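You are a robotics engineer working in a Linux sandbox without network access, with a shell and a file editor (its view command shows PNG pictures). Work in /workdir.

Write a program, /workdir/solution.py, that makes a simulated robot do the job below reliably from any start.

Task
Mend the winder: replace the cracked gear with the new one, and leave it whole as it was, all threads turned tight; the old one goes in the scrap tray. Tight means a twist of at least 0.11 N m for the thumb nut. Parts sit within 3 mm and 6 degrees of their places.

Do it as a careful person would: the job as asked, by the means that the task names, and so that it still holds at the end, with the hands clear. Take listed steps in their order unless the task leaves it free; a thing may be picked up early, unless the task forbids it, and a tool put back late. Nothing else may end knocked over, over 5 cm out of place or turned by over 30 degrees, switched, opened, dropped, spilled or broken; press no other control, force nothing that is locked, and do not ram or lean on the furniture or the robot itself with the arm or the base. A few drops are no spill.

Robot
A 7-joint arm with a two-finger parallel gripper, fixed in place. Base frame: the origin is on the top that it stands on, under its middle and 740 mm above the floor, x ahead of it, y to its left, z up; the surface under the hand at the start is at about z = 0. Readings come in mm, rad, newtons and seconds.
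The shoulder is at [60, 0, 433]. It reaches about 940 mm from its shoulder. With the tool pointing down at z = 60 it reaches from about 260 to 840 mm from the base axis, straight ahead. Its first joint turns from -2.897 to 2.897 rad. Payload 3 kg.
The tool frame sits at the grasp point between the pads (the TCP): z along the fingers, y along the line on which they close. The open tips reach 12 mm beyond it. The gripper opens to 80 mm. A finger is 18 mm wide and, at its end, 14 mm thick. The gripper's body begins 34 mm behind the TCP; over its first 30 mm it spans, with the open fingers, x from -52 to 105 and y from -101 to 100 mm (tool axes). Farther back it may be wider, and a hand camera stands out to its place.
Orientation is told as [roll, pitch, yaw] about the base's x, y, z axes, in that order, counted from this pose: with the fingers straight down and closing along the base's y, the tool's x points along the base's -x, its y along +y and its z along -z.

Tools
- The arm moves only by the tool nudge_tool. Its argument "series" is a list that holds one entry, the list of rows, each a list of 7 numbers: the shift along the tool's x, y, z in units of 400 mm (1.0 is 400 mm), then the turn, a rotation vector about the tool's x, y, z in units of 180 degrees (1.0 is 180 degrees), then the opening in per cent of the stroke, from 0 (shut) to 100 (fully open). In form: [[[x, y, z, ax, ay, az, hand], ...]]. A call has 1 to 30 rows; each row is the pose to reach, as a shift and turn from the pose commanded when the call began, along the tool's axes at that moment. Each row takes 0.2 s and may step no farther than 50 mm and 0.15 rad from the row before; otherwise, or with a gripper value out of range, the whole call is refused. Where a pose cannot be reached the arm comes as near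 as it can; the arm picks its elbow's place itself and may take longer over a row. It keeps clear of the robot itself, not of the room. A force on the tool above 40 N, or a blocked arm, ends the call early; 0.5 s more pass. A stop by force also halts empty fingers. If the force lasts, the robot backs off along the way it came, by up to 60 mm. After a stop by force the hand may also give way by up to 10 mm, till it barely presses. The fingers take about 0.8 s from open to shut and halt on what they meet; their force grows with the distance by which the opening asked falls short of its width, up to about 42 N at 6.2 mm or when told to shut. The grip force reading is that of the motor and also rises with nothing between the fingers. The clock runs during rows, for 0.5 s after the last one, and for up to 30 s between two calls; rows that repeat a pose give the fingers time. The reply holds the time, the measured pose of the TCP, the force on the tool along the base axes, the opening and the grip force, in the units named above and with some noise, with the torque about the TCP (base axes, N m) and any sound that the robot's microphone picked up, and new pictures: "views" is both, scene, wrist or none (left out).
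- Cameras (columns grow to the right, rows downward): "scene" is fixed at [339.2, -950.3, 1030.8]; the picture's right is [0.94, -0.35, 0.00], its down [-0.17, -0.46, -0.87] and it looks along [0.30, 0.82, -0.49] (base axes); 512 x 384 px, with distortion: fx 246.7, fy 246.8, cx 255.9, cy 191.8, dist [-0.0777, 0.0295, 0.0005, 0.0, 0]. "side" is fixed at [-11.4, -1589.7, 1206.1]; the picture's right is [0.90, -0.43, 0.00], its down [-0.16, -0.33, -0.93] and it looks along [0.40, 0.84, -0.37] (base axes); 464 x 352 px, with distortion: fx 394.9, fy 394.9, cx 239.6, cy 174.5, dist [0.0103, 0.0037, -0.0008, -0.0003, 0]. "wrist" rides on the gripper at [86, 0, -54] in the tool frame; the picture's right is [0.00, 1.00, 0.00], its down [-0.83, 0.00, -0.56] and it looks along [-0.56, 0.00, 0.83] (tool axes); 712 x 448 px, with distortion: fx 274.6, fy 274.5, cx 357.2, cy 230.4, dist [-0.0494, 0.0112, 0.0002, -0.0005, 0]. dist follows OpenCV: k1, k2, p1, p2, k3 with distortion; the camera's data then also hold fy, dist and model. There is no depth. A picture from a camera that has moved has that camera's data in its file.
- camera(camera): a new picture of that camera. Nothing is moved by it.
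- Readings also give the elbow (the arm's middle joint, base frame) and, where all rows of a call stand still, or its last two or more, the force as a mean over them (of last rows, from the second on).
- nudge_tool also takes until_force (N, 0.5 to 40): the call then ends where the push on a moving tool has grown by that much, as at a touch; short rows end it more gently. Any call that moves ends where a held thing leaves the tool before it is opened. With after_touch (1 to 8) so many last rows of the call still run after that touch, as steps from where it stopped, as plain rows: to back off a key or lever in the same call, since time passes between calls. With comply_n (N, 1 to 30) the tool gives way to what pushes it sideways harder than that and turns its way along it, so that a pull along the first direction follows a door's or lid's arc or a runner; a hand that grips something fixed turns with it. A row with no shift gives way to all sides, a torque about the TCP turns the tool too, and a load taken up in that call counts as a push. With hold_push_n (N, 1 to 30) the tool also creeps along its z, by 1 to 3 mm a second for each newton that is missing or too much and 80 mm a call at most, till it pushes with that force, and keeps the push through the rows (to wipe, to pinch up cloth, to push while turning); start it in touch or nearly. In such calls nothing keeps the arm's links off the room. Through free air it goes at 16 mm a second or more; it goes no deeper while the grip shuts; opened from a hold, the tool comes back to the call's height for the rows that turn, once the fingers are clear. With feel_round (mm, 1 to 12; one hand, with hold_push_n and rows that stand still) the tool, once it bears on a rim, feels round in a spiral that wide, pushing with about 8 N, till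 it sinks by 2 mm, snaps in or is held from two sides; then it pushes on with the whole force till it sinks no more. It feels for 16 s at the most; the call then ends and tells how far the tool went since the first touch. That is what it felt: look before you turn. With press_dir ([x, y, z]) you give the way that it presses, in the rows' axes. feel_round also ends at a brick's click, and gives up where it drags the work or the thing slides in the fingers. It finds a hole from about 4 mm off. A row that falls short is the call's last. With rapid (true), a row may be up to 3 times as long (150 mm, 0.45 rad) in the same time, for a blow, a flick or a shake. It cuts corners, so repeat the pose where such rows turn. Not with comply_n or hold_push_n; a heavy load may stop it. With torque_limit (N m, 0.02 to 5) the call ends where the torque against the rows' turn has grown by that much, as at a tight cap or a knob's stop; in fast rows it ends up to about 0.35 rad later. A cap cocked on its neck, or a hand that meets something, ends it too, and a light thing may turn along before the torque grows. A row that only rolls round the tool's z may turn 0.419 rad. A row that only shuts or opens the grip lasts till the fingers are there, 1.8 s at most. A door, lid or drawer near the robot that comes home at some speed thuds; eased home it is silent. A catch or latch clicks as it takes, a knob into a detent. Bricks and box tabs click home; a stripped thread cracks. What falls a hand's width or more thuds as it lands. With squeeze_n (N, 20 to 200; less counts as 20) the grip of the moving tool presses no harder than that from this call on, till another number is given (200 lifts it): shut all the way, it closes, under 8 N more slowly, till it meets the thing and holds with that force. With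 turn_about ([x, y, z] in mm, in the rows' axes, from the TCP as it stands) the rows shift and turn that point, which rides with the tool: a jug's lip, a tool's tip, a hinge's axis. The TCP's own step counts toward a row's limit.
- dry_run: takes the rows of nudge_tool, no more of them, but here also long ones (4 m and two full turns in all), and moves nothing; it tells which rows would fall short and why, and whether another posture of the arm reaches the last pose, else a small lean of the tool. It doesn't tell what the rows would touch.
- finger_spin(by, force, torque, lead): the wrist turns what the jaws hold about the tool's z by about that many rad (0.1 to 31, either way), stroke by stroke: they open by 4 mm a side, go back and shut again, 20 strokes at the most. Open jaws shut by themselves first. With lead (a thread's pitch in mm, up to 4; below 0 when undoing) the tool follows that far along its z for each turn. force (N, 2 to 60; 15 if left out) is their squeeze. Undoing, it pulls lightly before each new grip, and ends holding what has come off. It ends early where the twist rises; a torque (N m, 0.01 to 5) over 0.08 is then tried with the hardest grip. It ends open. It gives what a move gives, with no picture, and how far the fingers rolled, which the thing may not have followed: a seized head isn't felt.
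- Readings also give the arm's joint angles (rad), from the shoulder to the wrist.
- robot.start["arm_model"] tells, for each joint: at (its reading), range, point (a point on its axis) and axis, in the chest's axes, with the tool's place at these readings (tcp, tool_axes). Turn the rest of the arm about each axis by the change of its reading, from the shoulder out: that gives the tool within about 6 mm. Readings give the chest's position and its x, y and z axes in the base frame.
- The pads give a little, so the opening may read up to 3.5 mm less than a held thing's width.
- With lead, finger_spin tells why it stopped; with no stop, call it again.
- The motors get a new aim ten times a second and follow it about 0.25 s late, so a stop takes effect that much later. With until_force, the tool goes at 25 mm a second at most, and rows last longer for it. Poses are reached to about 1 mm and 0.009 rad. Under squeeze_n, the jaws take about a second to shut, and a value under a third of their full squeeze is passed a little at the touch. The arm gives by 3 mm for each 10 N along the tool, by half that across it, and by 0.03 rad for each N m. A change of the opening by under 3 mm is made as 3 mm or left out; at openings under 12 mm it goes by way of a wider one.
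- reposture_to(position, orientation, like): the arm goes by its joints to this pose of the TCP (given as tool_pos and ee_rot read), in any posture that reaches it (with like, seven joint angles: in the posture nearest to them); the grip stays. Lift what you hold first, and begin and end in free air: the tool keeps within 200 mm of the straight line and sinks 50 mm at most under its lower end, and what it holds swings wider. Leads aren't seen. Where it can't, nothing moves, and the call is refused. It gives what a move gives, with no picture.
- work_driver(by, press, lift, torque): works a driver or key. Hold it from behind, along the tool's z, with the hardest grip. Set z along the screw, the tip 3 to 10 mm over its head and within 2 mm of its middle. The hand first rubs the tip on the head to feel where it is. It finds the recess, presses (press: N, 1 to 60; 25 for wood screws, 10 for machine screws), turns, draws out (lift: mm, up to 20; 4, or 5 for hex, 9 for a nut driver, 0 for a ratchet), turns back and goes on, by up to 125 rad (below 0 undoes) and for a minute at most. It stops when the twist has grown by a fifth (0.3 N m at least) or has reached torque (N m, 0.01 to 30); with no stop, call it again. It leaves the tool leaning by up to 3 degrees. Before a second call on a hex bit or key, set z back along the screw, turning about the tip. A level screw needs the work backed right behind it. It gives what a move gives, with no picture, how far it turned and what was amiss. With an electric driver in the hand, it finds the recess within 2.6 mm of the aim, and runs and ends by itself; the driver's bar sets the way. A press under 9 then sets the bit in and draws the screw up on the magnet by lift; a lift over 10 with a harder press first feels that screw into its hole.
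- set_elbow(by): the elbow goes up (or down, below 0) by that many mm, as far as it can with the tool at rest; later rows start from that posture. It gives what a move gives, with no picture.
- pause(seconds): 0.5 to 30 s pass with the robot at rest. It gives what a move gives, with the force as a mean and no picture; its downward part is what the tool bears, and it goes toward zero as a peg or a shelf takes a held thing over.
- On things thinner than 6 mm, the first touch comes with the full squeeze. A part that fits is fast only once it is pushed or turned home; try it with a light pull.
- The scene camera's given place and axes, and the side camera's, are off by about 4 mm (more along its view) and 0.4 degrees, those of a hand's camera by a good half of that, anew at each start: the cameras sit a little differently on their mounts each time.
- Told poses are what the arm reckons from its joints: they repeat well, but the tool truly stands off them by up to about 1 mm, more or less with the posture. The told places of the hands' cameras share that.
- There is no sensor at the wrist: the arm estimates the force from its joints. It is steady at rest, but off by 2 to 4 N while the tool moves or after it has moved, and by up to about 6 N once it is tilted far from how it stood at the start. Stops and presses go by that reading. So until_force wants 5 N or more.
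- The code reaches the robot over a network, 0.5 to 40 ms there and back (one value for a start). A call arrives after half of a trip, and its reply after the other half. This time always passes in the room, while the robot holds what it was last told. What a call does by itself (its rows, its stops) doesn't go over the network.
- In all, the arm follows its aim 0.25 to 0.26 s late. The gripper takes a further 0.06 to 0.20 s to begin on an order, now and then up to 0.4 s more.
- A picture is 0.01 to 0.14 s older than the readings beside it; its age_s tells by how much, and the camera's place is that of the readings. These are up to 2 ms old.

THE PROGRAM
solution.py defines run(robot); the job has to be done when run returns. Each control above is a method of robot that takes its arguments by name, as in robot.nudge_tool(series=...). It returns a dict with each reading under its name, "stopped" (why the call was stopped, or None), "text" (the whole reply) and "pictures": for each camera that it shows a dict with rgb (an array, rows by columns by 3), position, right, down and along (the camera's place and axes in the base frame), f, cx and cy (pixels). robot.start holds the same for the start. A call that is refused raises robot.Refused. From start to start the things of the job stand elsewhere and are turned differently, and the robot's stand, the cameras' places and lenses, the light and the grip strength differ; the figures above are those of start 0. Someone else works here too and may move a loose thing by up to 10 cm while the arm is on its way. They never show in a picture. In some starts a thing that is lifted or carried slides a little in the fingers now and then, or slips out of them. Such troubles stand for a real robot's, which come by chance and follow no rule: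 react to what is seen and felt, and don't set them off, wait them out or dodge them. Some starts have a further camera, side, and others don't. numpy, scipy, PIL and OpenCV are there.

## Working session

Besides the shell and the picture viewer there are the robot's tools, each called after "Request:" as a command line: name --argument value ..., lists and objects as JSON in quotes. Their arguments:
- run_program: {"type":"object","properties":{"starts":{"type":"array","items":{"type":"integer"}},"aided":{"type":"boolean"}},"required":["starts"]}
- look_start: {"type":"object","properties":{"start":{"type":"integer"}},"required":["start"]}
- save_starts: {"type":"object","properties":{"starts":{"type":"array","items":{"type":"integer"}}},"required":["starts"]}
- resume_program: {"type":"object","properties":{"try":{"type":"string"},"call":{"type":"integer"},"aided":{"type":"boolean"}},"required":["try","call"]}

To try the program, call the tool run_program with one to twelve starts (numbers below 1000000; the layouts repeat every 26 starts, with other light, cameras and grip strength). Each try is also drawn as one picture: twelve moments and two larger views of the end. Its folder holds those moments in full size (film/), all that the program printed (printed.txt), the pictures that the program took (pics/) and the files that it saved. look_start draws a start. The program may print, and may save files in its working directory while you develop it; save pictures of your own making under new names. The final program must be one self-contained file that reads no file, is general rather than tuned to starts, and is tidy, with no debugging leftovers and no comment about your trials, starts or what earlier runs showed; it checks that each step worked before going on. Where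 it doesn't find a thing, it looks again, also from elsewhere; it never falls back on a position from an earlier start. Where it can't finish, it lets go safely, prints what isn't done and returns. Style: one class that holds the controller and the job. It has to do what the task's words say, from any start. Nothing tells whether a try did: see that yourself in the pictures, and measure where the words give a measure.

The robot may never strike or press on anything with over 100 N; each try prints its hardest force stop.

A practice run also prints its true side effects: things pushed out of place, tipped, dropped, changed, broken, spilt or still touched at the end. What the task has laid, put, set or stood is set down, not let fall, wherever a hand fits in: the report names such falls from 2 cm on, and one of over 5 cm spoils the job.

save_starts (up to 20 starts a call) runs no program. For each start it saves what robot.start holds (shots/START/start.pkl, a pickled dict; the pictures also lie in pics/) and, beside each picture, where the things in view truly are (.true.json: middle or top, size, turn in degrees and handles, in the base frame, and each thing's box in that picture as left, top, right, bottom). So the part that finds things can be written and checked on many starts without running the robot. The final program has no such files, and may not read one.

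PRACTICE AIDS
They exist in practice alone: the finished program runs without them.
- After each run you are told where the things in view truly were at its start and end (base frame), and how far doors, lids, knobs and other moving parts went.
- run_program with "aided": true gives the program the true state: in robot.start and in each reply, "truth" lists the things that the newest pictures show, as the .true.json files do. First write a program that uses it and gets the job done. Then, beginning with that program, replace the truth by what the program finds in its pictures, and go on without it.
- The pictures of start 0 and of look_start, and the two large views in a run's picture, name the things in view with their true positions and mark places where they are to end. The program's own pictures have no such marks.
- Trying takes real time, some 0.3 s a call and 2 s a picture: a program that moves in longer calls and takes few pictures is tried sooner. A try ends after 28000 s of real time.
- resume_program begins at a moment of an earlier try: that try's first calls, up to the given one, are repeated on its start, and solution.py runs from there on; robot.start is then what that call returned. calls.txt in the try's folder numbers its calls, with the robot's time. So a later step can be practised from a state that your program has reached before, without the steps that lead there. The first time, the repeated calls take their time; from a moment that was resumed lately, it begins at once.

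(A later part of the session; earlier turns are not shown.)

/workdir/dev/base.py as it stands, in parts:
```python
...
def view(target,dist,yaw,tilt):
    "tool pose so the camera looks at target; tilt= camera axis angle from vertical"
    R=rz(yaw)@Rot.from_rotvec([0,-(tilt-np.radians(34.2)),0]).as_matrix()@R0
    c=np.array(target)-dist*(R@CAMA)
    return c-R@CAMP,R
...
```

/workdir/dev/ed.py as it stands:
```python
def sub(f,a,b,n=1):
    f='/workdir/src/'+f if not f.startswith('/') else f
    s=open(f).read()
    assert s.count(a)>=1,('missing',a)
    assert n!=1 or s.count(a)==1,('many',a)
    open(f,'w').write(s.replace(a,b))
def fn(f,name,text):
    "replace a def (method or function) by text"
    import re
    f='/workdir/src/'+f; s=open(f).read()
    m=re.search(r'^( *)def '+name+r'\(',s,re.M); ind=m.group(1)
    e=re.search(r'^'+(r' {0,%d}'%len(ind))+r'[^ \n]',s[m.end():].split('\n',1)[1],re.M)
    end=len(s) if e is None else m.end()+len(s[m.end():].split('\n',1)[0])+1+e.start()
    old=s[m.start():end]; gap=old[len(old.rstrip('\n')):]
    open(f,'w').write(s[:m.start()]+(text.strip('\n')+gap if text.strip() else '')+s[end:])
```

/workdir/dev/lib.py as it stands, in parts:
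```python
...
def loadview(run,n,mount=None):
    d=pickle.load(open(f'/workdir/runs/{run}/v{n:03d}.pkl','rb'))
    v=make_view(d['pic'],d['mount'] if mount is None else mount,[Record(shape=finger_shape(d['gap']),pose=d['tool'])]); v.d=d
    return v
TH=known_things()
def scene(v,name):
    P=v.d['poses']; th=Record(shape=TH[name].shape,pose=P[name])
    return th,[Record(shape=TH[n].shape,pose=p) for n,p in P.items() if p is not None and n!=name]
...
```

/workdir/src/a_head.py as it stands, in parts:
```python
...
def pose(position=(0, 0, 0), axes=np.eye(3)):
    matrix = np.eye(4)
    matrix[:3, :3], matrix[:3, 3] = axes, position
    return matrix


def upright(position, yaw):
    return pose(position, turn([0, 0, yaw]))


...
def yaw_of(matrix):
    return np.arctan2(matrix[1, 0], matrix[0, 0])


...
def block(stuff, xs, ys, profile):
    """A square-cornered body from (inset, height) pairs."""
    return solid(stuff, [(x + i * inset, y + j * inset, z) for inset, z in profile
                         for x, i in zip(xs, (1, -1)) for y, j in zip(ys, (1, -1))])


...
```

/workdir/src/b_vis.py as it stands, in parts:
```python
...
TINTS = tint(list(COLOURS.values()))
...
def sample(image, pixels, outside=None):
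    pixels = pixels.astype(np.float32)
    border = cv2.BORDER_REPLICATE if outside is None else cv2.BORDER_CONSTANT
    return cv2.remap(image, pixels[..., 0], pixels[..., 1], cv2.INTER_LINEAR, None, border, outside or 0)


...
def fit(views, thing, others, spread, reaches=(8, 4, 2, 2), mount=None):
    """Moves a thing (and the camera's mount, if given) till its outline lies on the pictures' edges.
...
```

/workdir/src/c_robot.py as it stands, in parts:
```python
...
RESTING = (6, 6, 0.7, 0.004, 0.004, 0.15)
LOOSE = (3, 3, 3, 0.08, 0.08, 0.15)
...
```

View /workdir/dev/a.png

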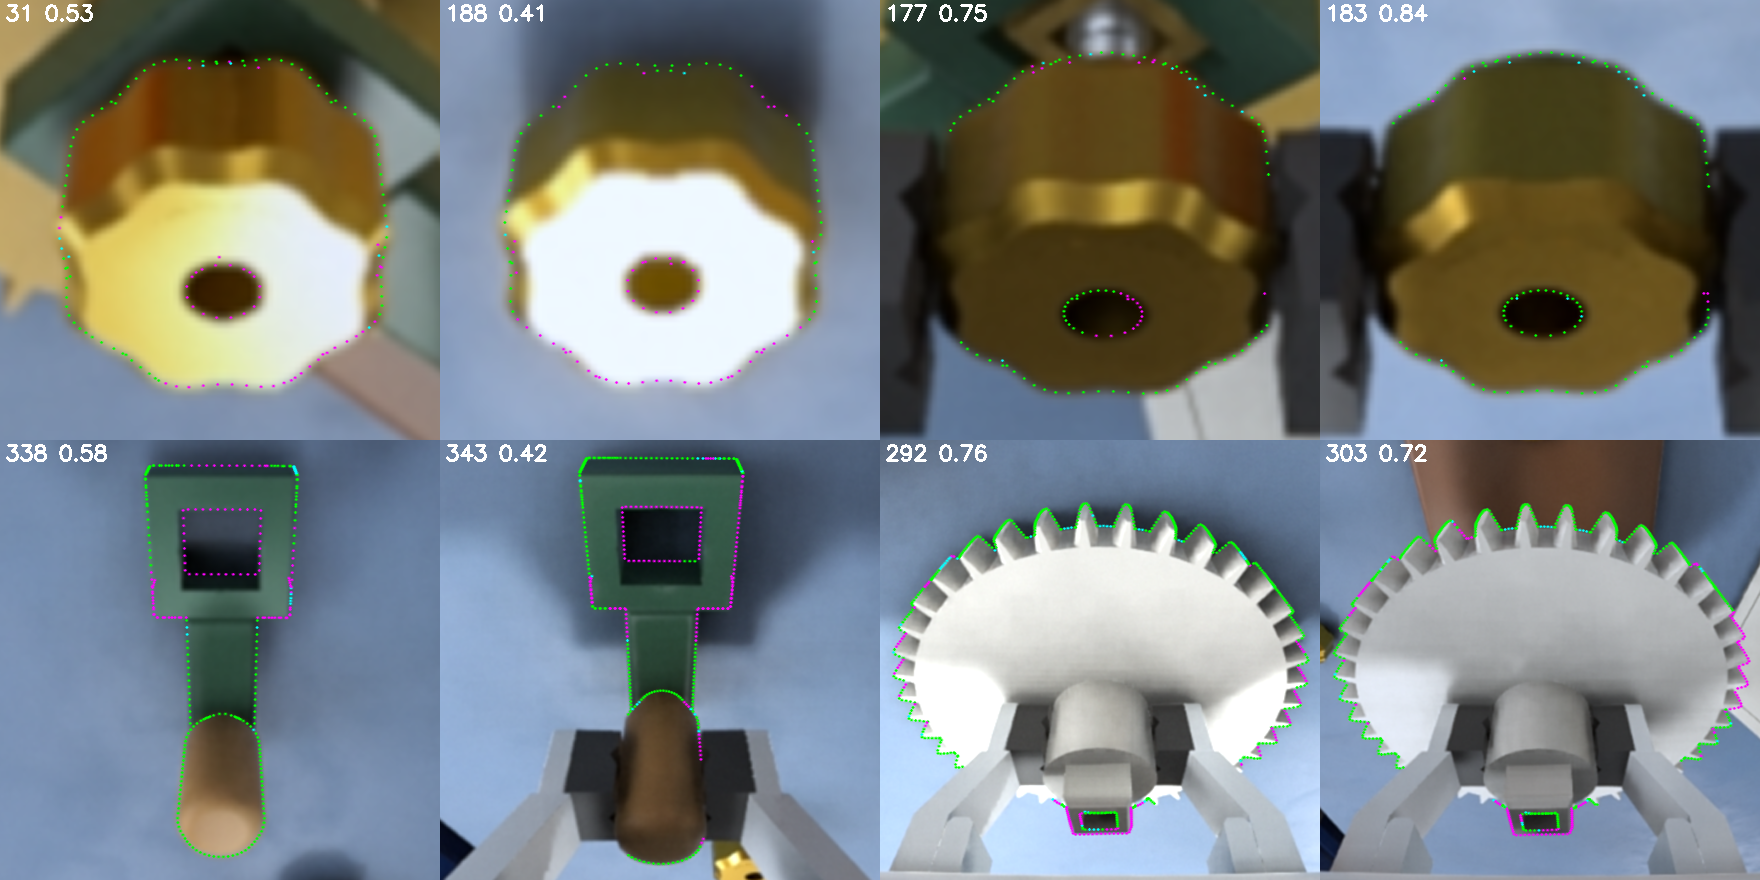

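```bash
cd /workdir/dev; python - <<'E'
from ed import *
fn('b_vis.py','find_edges','''
def find_edges(view, pixels, border, reach):
    """How far along each normal an edge lies, and how plain it is (0 to 1).

    The expected change of colour counts most; in glare or shade any other change has to do.
    """
    steps = np.arange(-reach - 3, reach + 3.1, 0.5)
    track = pixels[:, None] + steps[None, :, None] * border.normals[:, None]
    tints, colours = sample(view.tint, track), sample(view.rgb, track)
    expected = TINTS[border.outer] - TINTS[border.inner]
    size = np.linalg.norm(expected, axis=1, keepdims=True)
    change = tints[:, 8:-4] - tints[:, 4:-8]
    along, strength = (change * (expected / size)[:, None]).sum(2), np.linalg.norm(change, axis=2)
    across = np.sqrt(np.maximum(strength ** 2 - along ** 2, 0))
    score = np.maximum((along - 0.5 * across) / size, 0.3 * strength / (strength + 0.08))
    best = np.argmax(score * (1 - 0.3 * (steps[6:-6] / reach) ** 2), 1)
    rows = np.arange(len(best))
    window = colours[rows[:, None], best[:, None] + np.arange(1, 12)]
    contrast = window[:, 8] - window[:, 2]
    slope = np.maximum((np.diff(window, axis=1) * contrast[:, None]).sum(2), 0) ** 2
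    slope *= np.hanning(14)[2:-2] ** 0.5
    shift = slope @ np.arange(-2.25, 2.3, 0.5) / (slope.sum(1) + 1e-9)
    return steps[best + 6] + shift, np.clip((score[rows, best] - 0.09) / 0.12, 0, 1)
''')
E
cat > t.py <<'E'
from lib import *
R='018_start0'
for n,k,s in ((31,'nut',RESTING),(188,'nut',RESTING),(177,'nut',LOOSE),(183,'nut',LOOSE),(338,'crank',RESTING),(343,'crank',LOOSE),(292,'new gear',LOOSE),(303,'new gear',LOOSE),(227,'bobbin',LOOSE),(261,'cracked gear',RESTING),(11,'tray',RESTING)):
    v=loadview(R,n); 
    if k=='tray': th,o=Record(shape=TH[k].shape,pose=upright([269,-141,0],np.pi/4)),[]
    else: th,o=scene(v,k)
    r=fit([v],th,o,s); rng=np.random.default_rng(0); false=[]
    for i in range(12):
        a=rng.uniform(0,6.28); d=rng.uniform(15,80); f=fit([v],Record(shape=th.shape,pose=pose([d*np.cos(a),d*np.sin(a),0])@th.pose),o,s)
        if np.linalg.norm(f.pose[:3,3]-r.pose[:3,3])>4: false.append(f.match)
    print(n,k,round(r.match,2),r.pose[:3,3],'false',np.sort(false)[-3:])
sq=[block('steel', (-7.8, 7.8), (-7.8, 7.8), [(0, 35.5), (0, 42), (0.8, 44)]),TH['new gear'].shape[3]]
for n in (268,273,282,287,290,292,298,303,310):
    v=loadview(R,n); th,o=scene(v,'new gear'); r=fit([v],th,o,LOOSE)
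    true=[t for t in v.d['truth'] if t['name']=='new gear'][0]['yaw']
    p=r.pose@upright((0,0,0),np.radians(9)*round((true-np.degrees(yaw_of(r.pose)))/9))
    o=o+[Record(shape=th.shape[:2],pose=p)]
    print(n,np.array([fit([v],Record(shape=sq,pose=p@upright((0,0,0),k*np.pi/20)),o,(.3,.3,.3,1e-3,1e-3,1e-3),(2,2)).match for k in range(-4,6)]))
E
python t.py
```

```text
31 nut 0.82 [547.65 251.61  66.98] false [0.23 0.24 0.31]
188 nut 0.82 [674.74 171.92   0.32] false [0.11 0.14 0.36]
177 nut 0.83 [549.03 251.    75.4 ] false [0.31 0.35 0.42]
183 nut 0.85 [677.19 172.45  31.72] false [0.2  0.22 0.28]
338 crank 0.81 [577.94 100.69   0.24] false [0.18 0.18 0.29]
343 crank 0.87 [578.18 100.19  -0.21] false [0.22 0.23 0.31]
292 new gear 0.89 [668.59 432.12   0.01] false [0.07 0.08 0.08]
303 new gear 0.86 [548.12 250.8   82.22] false [0.11 0.12 0.14]
227 bobbin 0.92 [491.3  194.38  20.15] false [0.1  0.12 0.13]
261 cracked gear 0.82 [ 268.95 -143.67    3.01] false [0.11 0.12 0.12]
11 tray 0.75 [ 268.31 -143.56   -1.45] false [0.41 0.42 0.68]
268 [0.19 0.18 0.31 0.34 0.36 0.3  0.26 0.23 0.21 0.18]
273 [0. 0. 0. 0. 0. 0. 0. 0. 0. 0.]
282 [0.19 0.22 0.29 0.36 0.34 0.3  0.28 0.22 0.22 0.18]
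287 [0.16 0.21 0.21 0.29 0.43 0.31 0.15 0.17 0.13 0.12]
290 [0.13 0.19 0.2  0.3  0.58 0.35 0.19 0.19 0.16 0.17]
292 [0.16 0.17 0.18 0.32 0.56 0.3  0.19 0.15 0.17 0.17]
298 [0.17 0.19 0.21 0.35 0.58 0.32 0.22 0.18 0.16 0.17]
303 [0.14 0.16 0.21 0.36 0.6  0.35 0.2  0.16 0.16 0.17]
310 [0.15 0.19 0.12 0.2  0.44 0.3  0.15 0.17 0.18 0.14]
```

```bash
cd /workdir; wc -l src/*; cat src/a_head.py src/b_vis.py
```

```text
  159 src/a_head.py
  263 src/b_vis.py
  127 src/c_robot.py
  529 src/d_job.py
 1078 total
"""Mends the winder: takes it apart, scraps the cracked gear and builds it up again on the new one.

Lengths are in mm and angles in rad; a pose is a 4 x 4 matrix in the robot's base frame. Things are
found by their colours, then measured by fitting their outlines to the wrist camera's pictures.
"""
from itertools import chain, islice
from types import SimpleNamespace as Record

import cv2
import numpy as np
from scipy.spatial import ConvexHull
from scipy.spatial.transform import Rotation

COLOURS = {
    'table': (118, 140, 172), 'plate': (115, 80, 62), 'brass': (160, 120, 35),
    'steel': (160, 158, 162), 'yellow': (182, 148, 70), 'white': (220, 220, 218),
    'red': (162, 62, 57), 'wood': (170, 128, 86), 'green': (48, 88, 66),
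    'hole': (35, 24, 14), 'bore': (62, 58, 50), 'tray': (106, 110, 115), 'finger': (50, 50, 52)}
STUFF = {name: number for number, name in enumerate(COLOURS)}


# Poses

def turn(vector):
    return cv2.Rodrigues(np.array(vector, float))[0]


def pose(position=(0, 0, 0), axes=np.eye(3)):
    matrix = np.eye(4)
    matrix[:3, :3], matrix[:3, 3] = axes, position
    return matrix


def upright(position, yaw):
    return pose(position, turn([0, 0, yaw]))


def raised(matrix, height):
    return pose([0, 0, height]) @ matrix


def apply(matrix, points):
    return np.asarray(points, float) @ matrix[:3, :3].T + matrix[:3, 3]


def yaw_of(matrix):
    return np.arctan2(matrix[1, 0], matrix[0, 0])


def tilt_of(matrix):
    return np.arccos(np.clip(matrix[2, 2], -1, 1))


def wrap(angle, period=2 * np.pi):
    return (angle + period / 2) % period - period / 2


def apart(first, second):
    """The distance and the angle between two poses."""
    return (np.linalg.norm(first[:3, 3] - second[:3, 3]),
            Rotation.from_matrix(first[:3, :3].T @ second[:3, :3]).magnitude())


# Shapes: a shape is a list of convex bodies, each of one stuff

def solid(stuff, points):
    """A convex body with its face planes and its edges."""
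    points = np.asarray(points, float)
    hull = ConvexHull(points)
    planes = hull.equations
    face, corner = np.nonzero(hull.neighbors > np.arange(len(planes))[:, None])
    other = hull.neighbors[face, corner]
    sharp = (planes[face, :3] * planes[other, :3]).sum(1) < 0.99999
    face, corner, other = face[sharp], corner[sharp], other[sharp]
    ends = np.stack([hull.simplices[face, (corner + k) % 3] for k in (1, 2)], 1)
    middle = (points.min(0) + points.max(0)) / 2
    return Record(stuff=stuff, points=points, ends=ends, middle=middle,
                  sides=np.stack([planes[face], planes[other]], 1),
                  planes=np.unique(planes.round(6), axis=0),
                  radius=np.linalg.norm(points - middle, axis=1).max())


def lathe(stuff, profile, at=(0, 0), sides=32):
    """A round body from (radius, height) pairs."""
    angles = np.arange(sides) * 2 * np.pi / sides
    return solid(stuff, [(at[0] + r * np.cos(a), at[1] + r * np.sin(a), z) for r, z in profile for a in angles])


def block(stuff, xs, ys, profile):
    """A square-cornered body from (inset, height) pairs."""
    return solid(stuff, [(x + i * inset, y + j * inset, z) for inset, z in profile
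                         for x, i in zip(xs, (1, -1)) for y, j in zip(ys, (1, -1))])


def moved(shape, matrix):
    return [solid(body.stuff, apply(matrix, body.points)) for body in shape]


def ring_of(body, count, phase=0.0):
    return [moved([body], upright((0, 0, 0), 2 * np.pi * (k + phase) / count))[0] for k in range(count)]


def plate_shape():
    """The winder's foot, with the gear's axle at the origin and the bobbin's behind it."""
    return ([block('plate', (-205, 114.8), (-52, 52), [(2.7, 0), (0, 2.7), (0, 14.1), (1.3, 17.2), (4.4, 18.5)]),
             lathe('steel', [(4, 21), (4, 66)], sides=16),
             lathe('steel', [(3, 66), (3, 74.2), (2.3, 74.9)], sides=16),
             lathe('steel', [(4, 21), (4, 68), (2.5, 70)], (-81, 0), 16)]
            + [lathe('brass', [(12, 18.5), (12, 21)], (x, 0), 24) for x in (0, -81)]
            + [lathe('steel', [(5.5, 18.5), (5.5, 19), (3.3, 19.1)], (x, y), 16)
               for x in (-191.7, 101.4) for y in (-38, 38)])


def gear_shape(stuff, bore):
    tooth = [(r, side * half, z) for r, full, tapered in ((55, 3.6, 2.0), (62.7, 1.0, 0.55)) for side in (-1, 1)
             for half, z in ((tapered, 0), (full, 3.1), (full, 8.8), (tapered, 11.9))]
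    return [lathe(stuff, [(57, 0), (57, 11.9)], sides=80), lathe(stuff, [(14.5, 11.9), (14.5, 35.5)]),
            block(stuff, (-7.8, 7.8), (-7.8, 7.8), [(0, 35.5), (0, 42), (0.8, 44)]),
            block(bore, (-4.33, 4.33), (-4.33, 4.33), [(0, 44), (0, 44.05)])] + ring_of(solid(stuff, tooth), 40)


def bobbin_shape():
    return [lathe('red', [(21, 0), (21, 16.5)], sides=14), lathe('red', [(46, 16.5), (46, 20.7)], sides=64),
            lathe('wood', [(20.2, 20.7), (15.25, 108.9), (13.6, 112)])]


def crank_shape():
    return (ring_of(block('green', (8.35, 14.9), (-14.9, 14.9), [(0, 0), (0, 9.4)]), 4)
            + [block('green', (14.9, 55), (-7.8, 7.8), [(0, 0.4), (0, 9)]),
               lathe('wood', [(5.6, 9), (8.9, 15.2), (8.9, 42.1), (7.7, 44.7)], (45.3, 0), 24)])


def nut_shape():
    """Eight lobes, with a flat between two of them facing each axis."""
    cos, sin = np.cos(np.pi / 8), np.sin(np.pi / 8)
    lobe = [point for inset, z in ((0, 4.5), (0, 15.9), (1.9, 18)) for side in (-1, 1) for point in (
        (13.65 - inset, side * 0.95, z), ((12.65 - inset) * cos, side * (12.65 - inset) * sin, z))]
    return (ring_of(solid('brass', lobe + [(0, 0, 4.5), (0, 0, 18)]), 8, 0.5)
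            + [lathe('brass', [(9.3, 0), (9.3, 4.5)], sides=16), lathe('hole', [(3, 18), (3, 18.05)], sides=16)])


def tray_shape():
    wall = [(x, side * half, z) for xs, half, z in (((74, 79), 74, 0), ((80, 83.5), 79, 22)) for x in xs for side in (-1, 1)]
    return ring_of(solid('tray', wall), 4) + [block('tray', (-77, 77), (-77, 77), [(0, 0), (0, 4)]),
                                              block('white', (-45, 45), (16, 45), [(0, 4), (0, 4.1)])]


def finger_shape(gap):
    """The fingers in the tool frame, a little oversize: they hide what lies behind them."""
    links = ([(0, 13, 10.5), (16, 13, 10.5), (0, -13, 10.5), (19, -13, 10.5)],
             [(2, -13, 11), (19, -13, 11), (2, -45, 14), (34, -45, 14)])
    return [solid('finger', [(end * half, side * (gap / 2 + y), z) for y, z, half in link for end in (-1, 1)])
            for side in (-1, 1) for link in links]


def corners_of(thing):
    return apply(thing.pose, np.concatenate([body.points for body in thing.shape]))


# Pictures

def tint(rgb):
    """Colour in a form that shade and exposure change little."""
    logs = np.log(np.asarray(rgb, np.float32) + 10)
    return logs - 0.7 * logs.mean(-1, keepdims=True)


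TINTS = tint(list(COLOURS.values()))


def balance(rgb):
    """The picture with its exposure and colour cast set by the blue table top."""
    pixels = rgb[::4, ::4].reshape(-1, 3)
    red, green, blue = np.log(pixels + 10).T
    table = (np.abs(blue - red - 0.37) < 0.22) & (np.abs(green - (red + blue) / 2) < 0.07) & (green > 4.2)
    return rgb * (COLOURS['table'] / np.median(pixels[table], 0)).astype(np.float32) if table.mean() > 0.03 else rgb


def make_view(picture, mount, hand):
    """A picture with its camera; mount is the camera's offset from its told pose, hand what rides with it."""
    u, _, vt = np.linalg.svd(np.column_stack([picture[k] for k in ('right', 'down', 'along')]))
    told = pose(picture['position'], u @ vt)
    rgb = balance(cv2.GaussianBlur(picture['rgb'].astype(np.float32), (0, 0), 0.6))
    return Record(told=told, camera=told @ mount, rgb=rgb, tint=tint(rgb), hand=hand,
                  focal=np.array([picture['f'], picture.get('fy', picture['f'])]),
                  centre=np.array([picture['cx'], picture['cy']]),
                  dist=np.array(picture.get('dist', np.zeros(5)), float))


def distort(view, flat):
    k1, k2, p1, p2, k3 = view.dist
    x, y = flat[..., 0], flat[..., 1]
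    r2 = x * x + y * y
    gain = 1 + r2 * (k1 + r2 * (k2 + r2 * k3))
    return np.stack([x * gain + 2 * p1 * x * y + p2 * (r2 + 2 * x * x),
                     y * gain + 2 * p2 * x * y + p1 * (r2 + 2 * y * y)], -1)


def project(view, points):
    """Pixels of base-frame points; those far outside the lens's field land outside the picture."""
    local = (points - view.camera[:3, 3]) @ view.camera[:3, :3]
    flat = local[..., :2] / np.maximum(local[..., 2:], 1e-3)
    flat = np.where((np.abs(flat[..., :1]) < 1.7) & (np.abs(flat[..., 1:]) < 1.7), flat, 1.7)
    return distort(view, flat) * view.focal + view.centre


def rays(view, pixels):
    seen = (pixels - view.centre) / view.focal
    flat = seen.copy()
    for _ in range(6):
        flat += seen - distort(view, flat)
    ways = np.column_stack([flat, np.ones(len(flat))]) @ view.camera[:3, :3].T
    return ways / np.linalg.norm(ways, axis=1, keepdims=True)


def in_picture(view, pixels, margin=0):
    return ((pixels >= margin) & (pixels <= np.array(view.rgb.shape[1::-1]) - 1 - margin)).all(-1)


def sample(image, pixels, outside=None):
    pixels = pixels.astype(np.float32)
    border = cv2.BORDER_REPLICATE if outside is None else cv2.BORDER_CONSTANT
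    return cv2.remap(image, pixels[..., 0], pixels[..., 1], cv2.INTER_LINEAR, None, border, outside or 0)


def trace(origin, ways, things):
    """What rays from one point meet first: its stuff, the index of its thing (or -1) and its distance."""
    stuff, owner = np.full(len(ways), STUFF['table']), np.full(len(ways), -1)
    depth = np.full(len(ways), np.inf)
    for index, thing in enumerate(things):
        eye = apply(np.linalg.inv(thing.pose), origin)
        local = ways @ thing.pose[:3, :3]
        for body in thing.shape:
            offset = body.middle - eye
            near = np.nonzero((local @ offset) ** 2 > offset @ offset - body.radius ** 2)[0]
            if not len(near):
                continue
            slope = local[near] @ body.planes[:, :3].T + 1e-12
            crossing = -(body.planes[:, :3] @ eye + body.planes[:, 3]) / slope
            enter = np.where(slope < 0, crossing, 0).max(1)
            first = (enter > 0) & (enter < np.where(slope > 0, crossing, np.inf).min(1)) & (enter < depth[near])
            near = near[first]
            stuff[near], owner[near], depth[near] = STUFF[body.stuff], index, enter[first]
    return stuff, owner, depth


def cast(view, pixels, things):
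    return trace(view.camera[:3, 3], rays(view, pixels), things + view.hand)


def hidden(view, things):
    """A mask of the picture's pixels that show these things or the hand."""
    height, width = view.rgb.shape[:2]
    pixels = np.mgrid[2:width:4, 2:height:4].T.astype(float)
    met = (cast(view, pixels.reshape(-1, 2), things)[1] >= 0).reshape(pixels.shape[:2]).astype(np.uint8)
    mask = cv2.resize(cv2.dilate(met, np.ones((3, 3))), (width, height), interpolation=cv2.INTER_NEAREST) > 0
    mask[int(view.centre[1] + 0.5 * view.focal[1]):] = True
    return mask


def likeness(view, stuff):
    """For each pixel, how well (0 to 1) it agrees with a stuff's colour rather than with a rival's."""
    def agreement(kind):
        miss = view.tint - TINTS[kind]
        shade = miss.mean(-1)
        colourful = np.linalg.norm(TINTS[kind] - TINTS[kind].mean())
        hue = ((miss - shade[..., None]) ** 2).sum(-1) / (0.05 + 0.2 * colourful) ** 2
        return np.exp(-(hue + (shade / 0.11) ** 2) / 2)

    rivals = [STUFF['tray'], STUFF['white']] if stuff == STUFF['table'] else [STUFF['table']]
    own = agreement(stuff)
    return (own / (own + sum(agreement(kind) for kind in rivals) + 0.08)).astype(np.float32)


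def top_view(thing):
    """Spots spread over a thing as seen from above, and over the table round it, in groups by stuff."""
    extent = np.linalg.norm(corners_of(thing)[:, :2], axis=1).max()
    cell = extent / 24
    ways = np.column_stack([np.mgrid[-40:41, -40:41].reshape(2, -1).T * cell, np.full(81 * 81, -1e4)])
    ways /= np.linalg.norm(ways, axis=1, keepdims=True)
    stuff, owner, depth = trace(np.array([0, 0, 1e4]), ways, [thing])
    points = ways * np.where(owner < 0, -1e4 / ways[:, 2], depth)[:, None] + [0, 0, 1e4]
    away = cv2.distanceTransform((owner < 0).reshape(81, 81).astype(np.uint8), cv2.DIST_L2, 3).ravel() * cell
    wanted = (owner >= 0) | (np.abs(away - 6 - 0.09 * extent) < 2 + 0.02 * extent)
    groups = {}
    for kind in set(stuff):
        spots = points[wanted & (stuff == kind)]
        if len(spots) > 0.06 * (owner >= 0).sum() or kind == STUFF['table']:
            groups[kind] = spots[np.random.default_rng(0).permutation(len(spots))[:40]]
    return groups, extent


def sweep(view, shape, rest, middle, radius, yaws):
    """The poses near middle, made from the pose rest by a turn and a shift, that the colours bear out best."""
    groups, extent = top_view(Record(shape=shape, pose=rest))
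    cell = max(min(extent / 10, 6), radius / 110)
    pad, half = int((1.15 * extent + 10) / cell) + 2, int(radius / cell)
    grid = np.mgrid[-half - pad:half + pad + 1, -half - pad:half + pad + 1].transpose(1, 2, 0) * cell + middle[:2]
    mask, layers, pixels = hidden(view, []), {}, {}
    for stuff, spots in groups.items():
        image = np.where(mask, np.float32(0.3), likeness(view, stuff))
        for level in set(np.round(spots[:, 2] / 6)):
            if level not in pixels:
                pixels[level] = project(view, np.dstack([grid, np.full(grid.shape[:2], 6 * level)]))
            layers[stuff, level] = sample(image, pixels[level], 0.3)
    size = 2 * half + 1
    scores = np.ones((len(yaws), size, size), np.float32)
    for score, yaw in zip(scores, yaws):
        for stuff, spots in groups.items():
            cells = np.round(spots @ turn([0, 0, yaw]).T / [cell, cell, 6]).astype(int)
            score *= (sum(layers[stuff, level][pad + i:pad + i + size, pad + j:pad + j + size]
                          for i, j, level in cells) / len(cells)) ** (1 / len(groups))
    peaks = []
    for _ in range(3):
        k, i, j = np.unravel_index(scores.argmax(), scores.shape)
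        peaks.append(Record(score=scores[k, i, j], pose=upright([*grid[pad + i, pad + j], 0], yaws[k]) @ rest))
        scores[:, np.linalg.norm(grid - grid[pad + i, pad + j], axis=2)[pad:-pad, pad:-pad] < extent] = 0
    return [peak for peak in peaks if peak.score > 0.42]


def outline(view, things, index, spacing=3.0):
    """Points on the visible borders between one thing's stuffs and what lies beside them."""
    thing = things[index]
    eye = np.append(apply(np.linalg.inv(thing.pose), view.camera[:3, 3]), 1)
    ends, middles, stuff = [], [], []
    for body in thing.shape:
        front = body.sides @ eye > 0
        rim = body.ends[front[:, 0] != front[:, 1]]
        ends.append(body.points[rim])
        middles += [body.middle] * len(rim)
        stuff += [STUFF[body.stuff]] * len(rim)
    ends = np.concatenate(ends)
    spans = np.linalg.norm(ends[:, 1] - ends[:, 0], axis=1) * view.focal[0]
    spans /= np.linalg.norm(ends.mean(1) - eye[:3], axis=1) * spacing
    counts = np.ceil(spans).astype(int)
    edge = np.repeat(np.arange(len(ends)), counts)
    share = (np.arange(len(edge)) - (np.cumsum(counts) - counts)[edge] + 0.5) / counts[edge]
    way = ends[edge, 1] - ends[edge, 0]
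    points = ends[edge, 0] + way * share[:, None]
    pixels = project(view, apply(thing.pose, points))
    tangent = (project(view, apply(thing.pose, points + 0.01 * way)) - pixels) * 100 / counts[edge, None]
    length = np.linalg.norm(tangent, axis=1) + 1e-9
    normals = tangent[:, ::-1] * [1, -1] / length[:, None]
    inward = project(view, apply(thing.pose, 0.95 * points + 0.05 * np.array(middles)[edge])) - pixels
    normals *= -np.sign((inward * normals).sum(1))[:, None]
    keep = np.nonzero(in_picture(view, pixels, 4) & (length > 0.4))[0]
    beside = np.concatenate([pixels[keep] + k * normals[keep] for k in (-1.0, 1.5)])
    (inner, outer), (owner, neighbour), _ = (x.reshape(2, -1) for x in cast(view, beside, things))
    seen = (owner == index) & (inner == np.array(stuff)[edge][keep]) & (outer != inner) & (neighbour < len(things))
    keep = keep[seen]
    return Record(points=points[keep], normals=normals[keep], weights=np.minimum(length[keep] / spacing, 1),
                  inner=inner[seen], outer=outer[seen])


def find_edges(view, pixels, border, reach):
    """How far along each normal an edge lies, and how plain it is (0 to 1).

    The expected change of colour counts most; in glare or shade any other change has to do.
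    """
    steps = np.arange(-reach - 3, reach + 3.1, 0.5)
    track = pixels[:, None] + steps[None, :, None] * border.normals[:, None]
    tints, colours = sample(view.tint, track), sample(view.rgb, track)
    expected = TINTS[border.outer] - TINTS[border.inner]
    size = np.linalg.norm(expected, axis=1, keepdims=True)
    change = tints[:, 8:-4] - tints[:, 4:-8]
    along, strength = (change * (expected / size)[:, None]).sum(2), np.linalg.norm(change, axis=2)
    across = np.sqrt(np.maximum(strength ** 2 - along ** 2, 0))
    score = np.maximum((along - 0.5 * across) / size, 0.3 * strength / (strength + 0.08))
    best = np.argmax(score * (1 - 0.3 * (steps[6:-6] / reach) ** 2), 1)
    rows = np.arange(len(best))
    window = colours[rows[:, None], best[:, None] + np.arange(1, 12)]
    contrast = window[:, 8] - window[:, 2]
    slope = np.maximum((np.diff(window, axis=1) * contrast[:, None]).sum(2), 0) ** 2
    slope *= np.hanning(14)[2:-2] ** 0.5
    shift = slope @ np.arange(-2.25, 2.3, 0.5) / (slope.sum(1) + 1e-9)
    return steps[best + 6] + shift, np.clip((score[rows, best] - 0.09) / 0.12, 0, 1)


def fit(views, thing, others, spread, reaches=(8, 4, 2, 2), mount=None):
    """Moves a thing (and the camera's mount, if given) till its outline lies on the pictures' edges.

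    spread is the freedom round its present pose: three shifts and three turns, in base axes.
    Returns the pose, the share of the outline that was found there, and the mount.
    """
    thing = Record(shape=thing.shape, pose=thing.pose)
    spreads = np.concatenate([spread, [1e-6] * 6 if mount is None else [2.5] * 3 + [0.006] * 3])
    total = np.zeros(12)
    for reach in reaches:
        terms = []
        for view in views:
            border = outline(view, [thing] + others, 0)
            if len(border.points):
                pixels = project(view, apply(thing.pose, border.points))
                offset, plain = find_edges(view, pixels, border, reach)
                terms.append((view, border, pixels + offset[:, None] * border.normals, plain))
        for tolerance in np.array([1.0, 0.7, 0.5, 0.5]) * (reach + 1):
            normal, pull = np.diag(spreads ** -2.0), -total / spreads ** 2
            found, sought = 0, 8
            for view, border, edges, plain in terms:
                points = apply(thing.pose, border.points)
                pixels = project(view, points)
                slopes = np.column_stack([((project(view, points + 0.1 * axis) - pixels) * border.normals).sum(1) * 10
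                                          for axis in np.eye(3)])
                miss = ((edges - pixels) * border.normals).sum(1)
                eye, axes = view.camera[:3, 3], view.camera[:3, :3]
                rows = np.hstack([slopes, np.cross(points - thing.pose[:3, 3], slopes),
                                  -slopes @ axes, -np.cross(points - eye, slopes) @ axes])
                weights = border.weights * plain * np.maximum(1 - (miss / tolerance) ** 2, 0) ** 2
                normal += rows.T @ (rows * weights[:, None])
                pull += rows.T @ (miss * weights)
                found += (border.weights * plain)[np.abs(miss) < 1].sum()
                sought += border.weights.sum()
            step = np.linalg.solve(normal, pull)
            total += step
            thing.pose = pose(thing.pose[:3, 3] + step[:3], turn(step[3:6]) @ thing.pose[:3, :3])
            if mount is not None:
                mount = mount @ pose(step[6:9], turn(step[9:]))
                for view in views:
                    view.camera = view.told @ mount
    return Record(pose=thing.pose, match=found / sought, mount=mount)
```

```bash
cd /workdir; cat src/c_robot.py; cat dev/mk.sh dev/w0.py dev/run0.py dev/last.sh dev/ed.py dev/lib.py
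```

```text
# The robot and the map of the table

FIRST_JOINT = np.array([60.0, 0.0])
DOWN = np.diag([-1.0, 1.0, -1.0])
REACH = 762
HAND_UNDERSIDE = np.array([(x, y, -34) for x in (-26, -9, 9, 26) for y in np.linspace(-101, 101, 13)]
                          + [(x, y, -51) for x in (-52, 45, 65, 85, 104) for y in np.linspace(-45, 45, 6)])
STAND_SPAN = np.array([(-200, -125), (150, 215)])
STAND = Record(shape=[block('finger', *STAND_SPAN.T, [(0, 70), (0, 100)])], pose=np.eye(4))
CELL = 4.0
MAP_POINTS = np.mgrid[-1100:1100:CELL, -1100:1100:CELL, 0:1].transpose(1, 2, 3, 0)[:, :, 0]


def hand_pose(position, heading, lean=0.0):
    """The tool pointing down with its camera facing along heading, and leaning its fingers that way."""
    return pose(position, turn([0, 0, heading]) @ turn([0, -lean, 0]) @ DOWN)


def bearing_of(point):
    return np.arctan2(point[1] - FIRST_JOINT[1], point[0] - FIRST_JOINT[0])


def radius_of(point):
    return np.linalg.norm(point[..., :2] - FIRST_JOINT, axis=-1)


def point_at(radius, bearing, height):
    return np.array([*(FIRST_JOINT + radius * np.array([np.cos(bearing), np.sin(bearing)])), height])


def to_polar(tool):
    """Radius, bearing, height, two tilts and the twist, which is counted within the last joint's range."""
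    bearing = bearing_of(tool[:3, 3])
    axes = turn([0, 0, -bearing]) @ tool[:3, :3] @ DOWN
    tilt = np.array([-axes[1, 2], axes[0, 2], 0]) / np.sinc(tilt_of(axes) / np.pi)
    twist = wrap(yaw_of(turn(-tilt) @ axes) - np.pi / 4) + np.pi / 4
    return np.array([radius_of(tool[:3, 3]), bearing, tool[2, 3], tilt[0], tilt[1], twist])


def from_polar(polar):
    axes = turn([0, 0, polar[1]]) @ turn([polar[3], polar[4], 0]) @ turn([0, 0, polar[5]]) @ DOWN
    return pose(point_at(*polar[:3]), axes)


def off_stand(point):
    """The level step from the robot's stand to a point."""
    return np.append(point[:2] - np.clip(point[:2], *STAND_SPAN), 0)


def cells_of(points):
    return np.clip(np.round((points[..., :2] - MAP_POINTS[0, 0, :2]) / CELL).astype(int), 0, len(MAP_POINTS) - 1)


def read_map(chart, points):
    cells = cells_of(points)
    return chart[cells[..., 0], cells[..., 1]]


def distance_to(mask):
    return cv2.distanceTransform((~mask).astype(np.uint8), cv2.DIST_L2, 5) * CELL


def height_map(things):
    heights = np.zeros(MAP_POINTS.shape[:2], np.float32)
    bodies = [apply(thing.pose, body.points) for thing in things for body in thing.shape]
    for points in sorted(bodies, key=lambda body: body[:, 2].max()):
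        cv2.fillConvexPoly(heights, cv2.convexHull(cells_of(points)[:, ::-1].astype(np.int32)), points[:, 2].max())
    return heights


def clearance(heights, tool, points):
    """The least height above the map of points that ride with the tool."""
    points = apply(tool, points)
    return (points[:, 2] - read_map(heights, points)).min()


def effort(heights, tool):
    """A cost for a pose of the hand: awkward for the arm, or too near to something."""
    twist, flange = to_polar(tool)[5], apply(tool, [0, 0, -200])
    return (abs(twist - 0.2) + 8 * max(abs(twist - np.pi / 4) - 2.3, 0) + 2 * tilt_of(tool[:3, :3] @ DOWN)
            + 0.05 * max(245 - radius_of(flange), 0) + 0.5 * max(3 - clearance(heights, tool, HAND_UNDERSIDE), 0))


# The job's things

def part(shape, seat, entry, grasp, width, headings, leans, symmetry):
    """A part of the winder. seat: its place on the plate; entry: how far above that it meets its axle;
    grasp, width: where the fingers close, and on what width; headings, leans: how the hand may stand for
    that; symmetry: how many of its yaws are as good as one another."""
    return Record(shape=shape, seat=np.array(seat, float), entry=entry, grasp=np.array(grasp, float), width=width,
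                  headings=headings, leans=leans, symmetry=symmetry, pose=None)


def known_things():
    any_way, leans = np.arange(24) * np.pi / 12, (0, -0.3, -0.55)
    things = {
        'cracked gear': part(gear_shape('yellow', 'hole'), (0, 0, 21), 54, (0, 0, 26), 29.5, any_way, leans, 4),
        'new gear': part(gear_shape('white', 'bore'), (0, 0, 21), 54, (0, 0, 26), 29.5, any_way, leans, 4),
        'bobbin': part(bobbin_shape(), (-81, 0, 21), 49, (0, 0, 95), 32, any_way, (0,), 14),
        'crank': part(crank_shape(), (0, 0, 56.5), 18.5, (45.3, 0, 35), 17.5, np.arange(-7, 8) * np.pi / 12, (0,), 1),
        'nut': part(nut_shape(), (0, 0, 67), 8, (0, 0, 18), 25.5, np.arange(8) * np.pi / 4, (0,), 8),
        'plate': Record(shape=plate_shape(), symmetry=1, pose=None),
        'tray': Record(shape=tray_shape(), symmetry=1, pose=None)}
    whole = sum((moved(things[name].shape, at_rest(name, things[name].seat)) for name in FITTED), plate_shape())
    return dict(things, winder=Record(shape=whole, symmetry=1, pose=None))


def at_rest(name, seat):
    """A part's pose on the plate; the crank droops a little on its square."""
    return pose(seat, turn([0, 0.07 if name == 'crank' else 0, 0]))


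FITTED = ('cracked gear', 'bobbin', 'crank', 'nut')
SURVEY_HEIGHT = 380
TRAY_FLOOR = 4
PITCH = 1.0
STROKE = np.pi / 2
TIGHT = 0.3
FOUND = 0.45
RESTING = (6, 6, 0.7, 0.004, 0.004, 0.15)
LOOSE = (3, 3, 3, 0.08, 0.08, 0.15)


class Trouble(Exception):
    """A step did not work; it may be tried again."""


#!/bin/bash
cd /workdir; cat src/[a-d]_*.py > solution.py
[ "$1" = clean ] || cat dev/w0.py dev/${1:-run0}.py >> solution.py
python -m py_compile solution.py


# ---- development wrapper
import pickle, time, os, glob, traceback, sys
np.set_printoptions(precision=2, suppress=True, linewidth=200)
LOG = open('log.txt', 'w', buffering=1)
def log(*a): print(*a, file=LOG)
def show(p): return 'None' if p is None else f'({p[0,3]:.1f},{p[1,3]:.1f},{p[2,3]:.1f} y{np.degrees(yaw_of(p)):.1f} t{np.degrees(tilt_of(p)):.1f})'
class Counting:
    def __init__(s, robot, n): s.r = robot; s.n = n; s.start = robot.start; s.Refused = robot.Refused
    def __getattr__(s, name):
        def call(**kw):
            s.n += 1
            r = getattr(s.r, name)(**kw)
            if name != 'dry_run' and (r.get('stopped') or any(w in r['text'] for w in ('short', 'sound', 'heard', 'thud', 'click', 'crack'))):
                log(f'   [{s.n}] {name}', {k: v for k, v in kw.items() if k != 'series'}, 'STOP' if r.get('stopped') else '', ' | '.join(x for x in r['text'].split('\n') if not x.startswith(('chest', 'elbow', 'joint', 'stops so', 'time', 'grip_f', 'ee_rot', 'pict')))[:420])
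            return r
        return call
class Dev(WinderMender):
    def log(self, *a): log(f'[{self.robot.n} t{self.reply["time"]:.0f}]', *a)
    def truth(self, name):
        name = {'nut': 'thumb nut', 'tray': 'scrap tray', 'winder': 'cracked gear'}.get(name, name)
        for t in self.reply.get('truth') or []:
            if t['name'] == name: return f"true {t.get('centre', t.get('top'))} y{t['yaw']} t{t.get('tilt')}"
        return ''
    def look(self):
        view = super().look()
        pickle.dump(dict(pic=self.reply['pictures']['wrist'], tool=self.tool, gap=self.reply['finger_gap'], mount=self.mount, truth=self.reply.get('truth'),
                         poses={n: t.pose for n, t in self.things.items()}, held=self.held), open(f'v{self.robot.n:03d}.pkl', 'wb'))
        view.number = self.robot.n
        return view
    def measure(self, name, views, spread=RESTING, guess=None, reaches=(8, 4, 2, 2)):
        r = super().measure(name, views, spread, guess, reaches)
        g = self.things[name].pose if guess is None else guess
        if not getattr(self, 'quiet', 0): self.log(f'  measure {name} v{views[0].number} {r.match:.2f}', show(r.pose), 'moved', r.pose[:3, 3] - g[:3, 3], self.truth(name))
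        return r
    def seek(self, name, view, *a, **k):
        self.quiet = 1; r = super().seek(name, view, *a, **k); self.quiet = 0
        self.log(f'  seek {name} v{view.number} {r.match:.2f}', show(r.pose), self.truth(name))
        return r
    def plan_grasp(self, name, goals):
        g = super().plan_grasp(name, goals); self.log('  grasp', name, to_polar(g)); return g
    def note(self, name, goal, result):
        self.log('  note', name, show(goal), show(result.pose))
    def let_go(self):
        self.log('  let go', self.held, show(self.things[self.held].pose), self.reply['force'], self.reply['ft_torque'], self.reply['joint angles'])
        super().let_go()
    def save(self, k):
        pickle.dump(dict(step=k, n=self.robot.n, time=self.reply['time'], state={a: v for a, v in self.__dict__.items() if a not in ('robot', 'reply', 'things')},
                         poses={n: t.pose for n, t in self.things.items()}), open(f'state{k}.pkl', 'wb'))
        self.log(f'=== step {k} done')
def revive(robot):
    m = Dev(Counting(robot, 0)); k = 0
    if robot.start['time'] > 0:
        start = os.getcwd().split('_')[-1]
        for f in sorted(glob.glob(f'/workdir/runs/*_{start}/state*.pkl'), reverse=True):
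            d = pickle.load(open(f, 'rb'))
            if abs(d['time'] - robot.start['time']) < 1.5 and np.linalg.norm(d['state']['tool'][:3, 3] - robot.start['tool_pos']) < 3:
                m.__dict__.update(d['state']); k = d['step'] + 1; m.robot.n = d['n']
                for n, p in d['poses'].items(): m.things[n].pose = p
                print('revived', f); break
        else: raise SystemExit('no state')
    return m, k
def run(robot):
    m, first = revive(robot)
    for k, (step, *args) in list(enumerate(m.steps()))[first:]:
        t = time.process_time()
        try: step(*args)
        except Trouble as e:
            m.log('TROUBLE', e); print('TROUBLE', e); m.look(); return
        m.save(k); log('   cpu', round(time.process_time() - t, 1), 'mount', m.mount[:3, 3])
#!/bin/bash
cd /workdir/runs; cut -c1-${2:-230} $(ls -d [0-9]*${1:+_start$1} | tail -1)/log.txt
def sub(f,a,b,n=1):
    f='/workdir/src/'+f if not f.startswith('/') else f
    s=open(f).read()
    assert s.count(a)>=1,('missing',a)
    assert n!=1 or s.count(a)==1,('many',a)
    open(f,'w').write(s.replace(a,b))
def fn(f,name,text):
    "replace a def (method or function) by text"
    import re
    f='/workdir/src/'+f; s=open(f).read()
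    m=re.search(r'^( *)def '+name+r'\(',s,re.M); ind=m.group(1)
    e=re.search(r'^'+(r' {0,%d}'%len(ind))+r'[^ \n]',s[m.end():].split('\n',1)[1],re.M)
    end=len(s) if e is None else m.end()+len(s[m.end():].split('\n',1)[0])+1+e.start()
    old=s[m.start():end]; gap=old[len(old.rstrip('\n')):]
    open(f,'w').write(s[:m.start()]+(text.strip('\n')+gap if text.strip() else '')+s[end:])
import os,sys,pickle,time,json
src=''.join(open('/workdir/src/'+f).read() for f in sorted(os.listdir('/workdir/src')) if f.endswith('.py') and f[0] in 'abcd')
exec(compile(src,'solution','exec'))
np.set_printoptions(precision=2,suppress=True,linewidth=170)
def draw(view,things,idx=None,sc=2,box=None):
    im=cv2.resize(np.clip(view.rgb,0,255).astype(np.uint8),None,fx=sc,fy=sc,interpolation=cv2.INTER_CUBIC)
    for i in (range(len(things)) if idx is None else idx):
        b=outline(view,things,i)
        if not len(b.points): continue
        px=project(view,apply(things[i].pose,b.points)); off,pl=find_edges(view,px,b,2)
        for q,o,w in zip(px,off,pl):
            col=(0,255,0) if (abs(o)<0.6 and w>.5) else (0,255,255) if (abs(o)<1.2 and w>.5) else (255,0,255)
            cv2.circle(im,tuple(np.round(((q+.5)*sc-.5)*16).astype(int)),12,col,-1,cv2.LINE_AA,4)
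    if box: im=im[int(box[1]*sc):int(box[3]*sc),int(box[0]*sc):int(box[2]*sc)]
    return im
def save(f,rgb): cv2.imwrite(f,np.ascontiguousarray(np.clip(rgb,0,255).astype(np.uint8)[...,::-1]))
def montage(ims,cols):
    h=max(i.shape[0] for i in ims); w=max(i.shape[1] for i in ims); rows=-(-len(ims)//cols)
    W=np.zeros((h*rows,w*cols,3),np.uint8)
    for k,i in enumerate(ims): W[(k//cols)*h:(k//cols)*h+i.shape[0],(k%cols)*w:(k%cols)*w+i.shape[1]]=i
    return W
def loadview(run,n,mount=None):
    d=pickle.load(open(f'/workdir/runs/{run}/v{n:03d}.pkl','rb'))
    v=make_view(d['pic'],d['mount'] if mount is None else mount,[Record(shape=finger_shape(d['gap']),pose=d['tool'])]); v.d=d
    return v
TH=known_things()
def scene(v,name):
    P=v.d['poses']; th=Record(shape=TH[name].shape,pose=P[name])
    return th,[Record(shape=TH[n].shape,pose=p) for n,p in P.items() if p is not None and n!=name]
def zoom(v,th,others,size=440):
    px=project(v,corners_of(th)); lo,hi=px.min(0),px.max(0); c=(lo+hi)/2; h=max((hi-lo).max()/2+10,25); sc=size/(2*h)
    c=np.clip(c,h,np.maximum(np.array([712,448])-h,h))
    return draw(v,[th]+others,[0],sc=sc,box=(c[0]-h,c[1]-h,c[0]+h,c[1]+h))
def overlay(run,n,name,spread=RESTING,size=440,guess=None):
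    v=loadview(run,n); th,o=scene(v,name)
    if guess is not None: th.pose=guess
    r=fit([v],th,o,spread); th.pose=r.pose
    im=zoom(v,th,o,size).copy(); cv2.putText(im,f'{n} {r.match:.2f}',(5,20),0,.7,(255,255,255),2)
    return im
```

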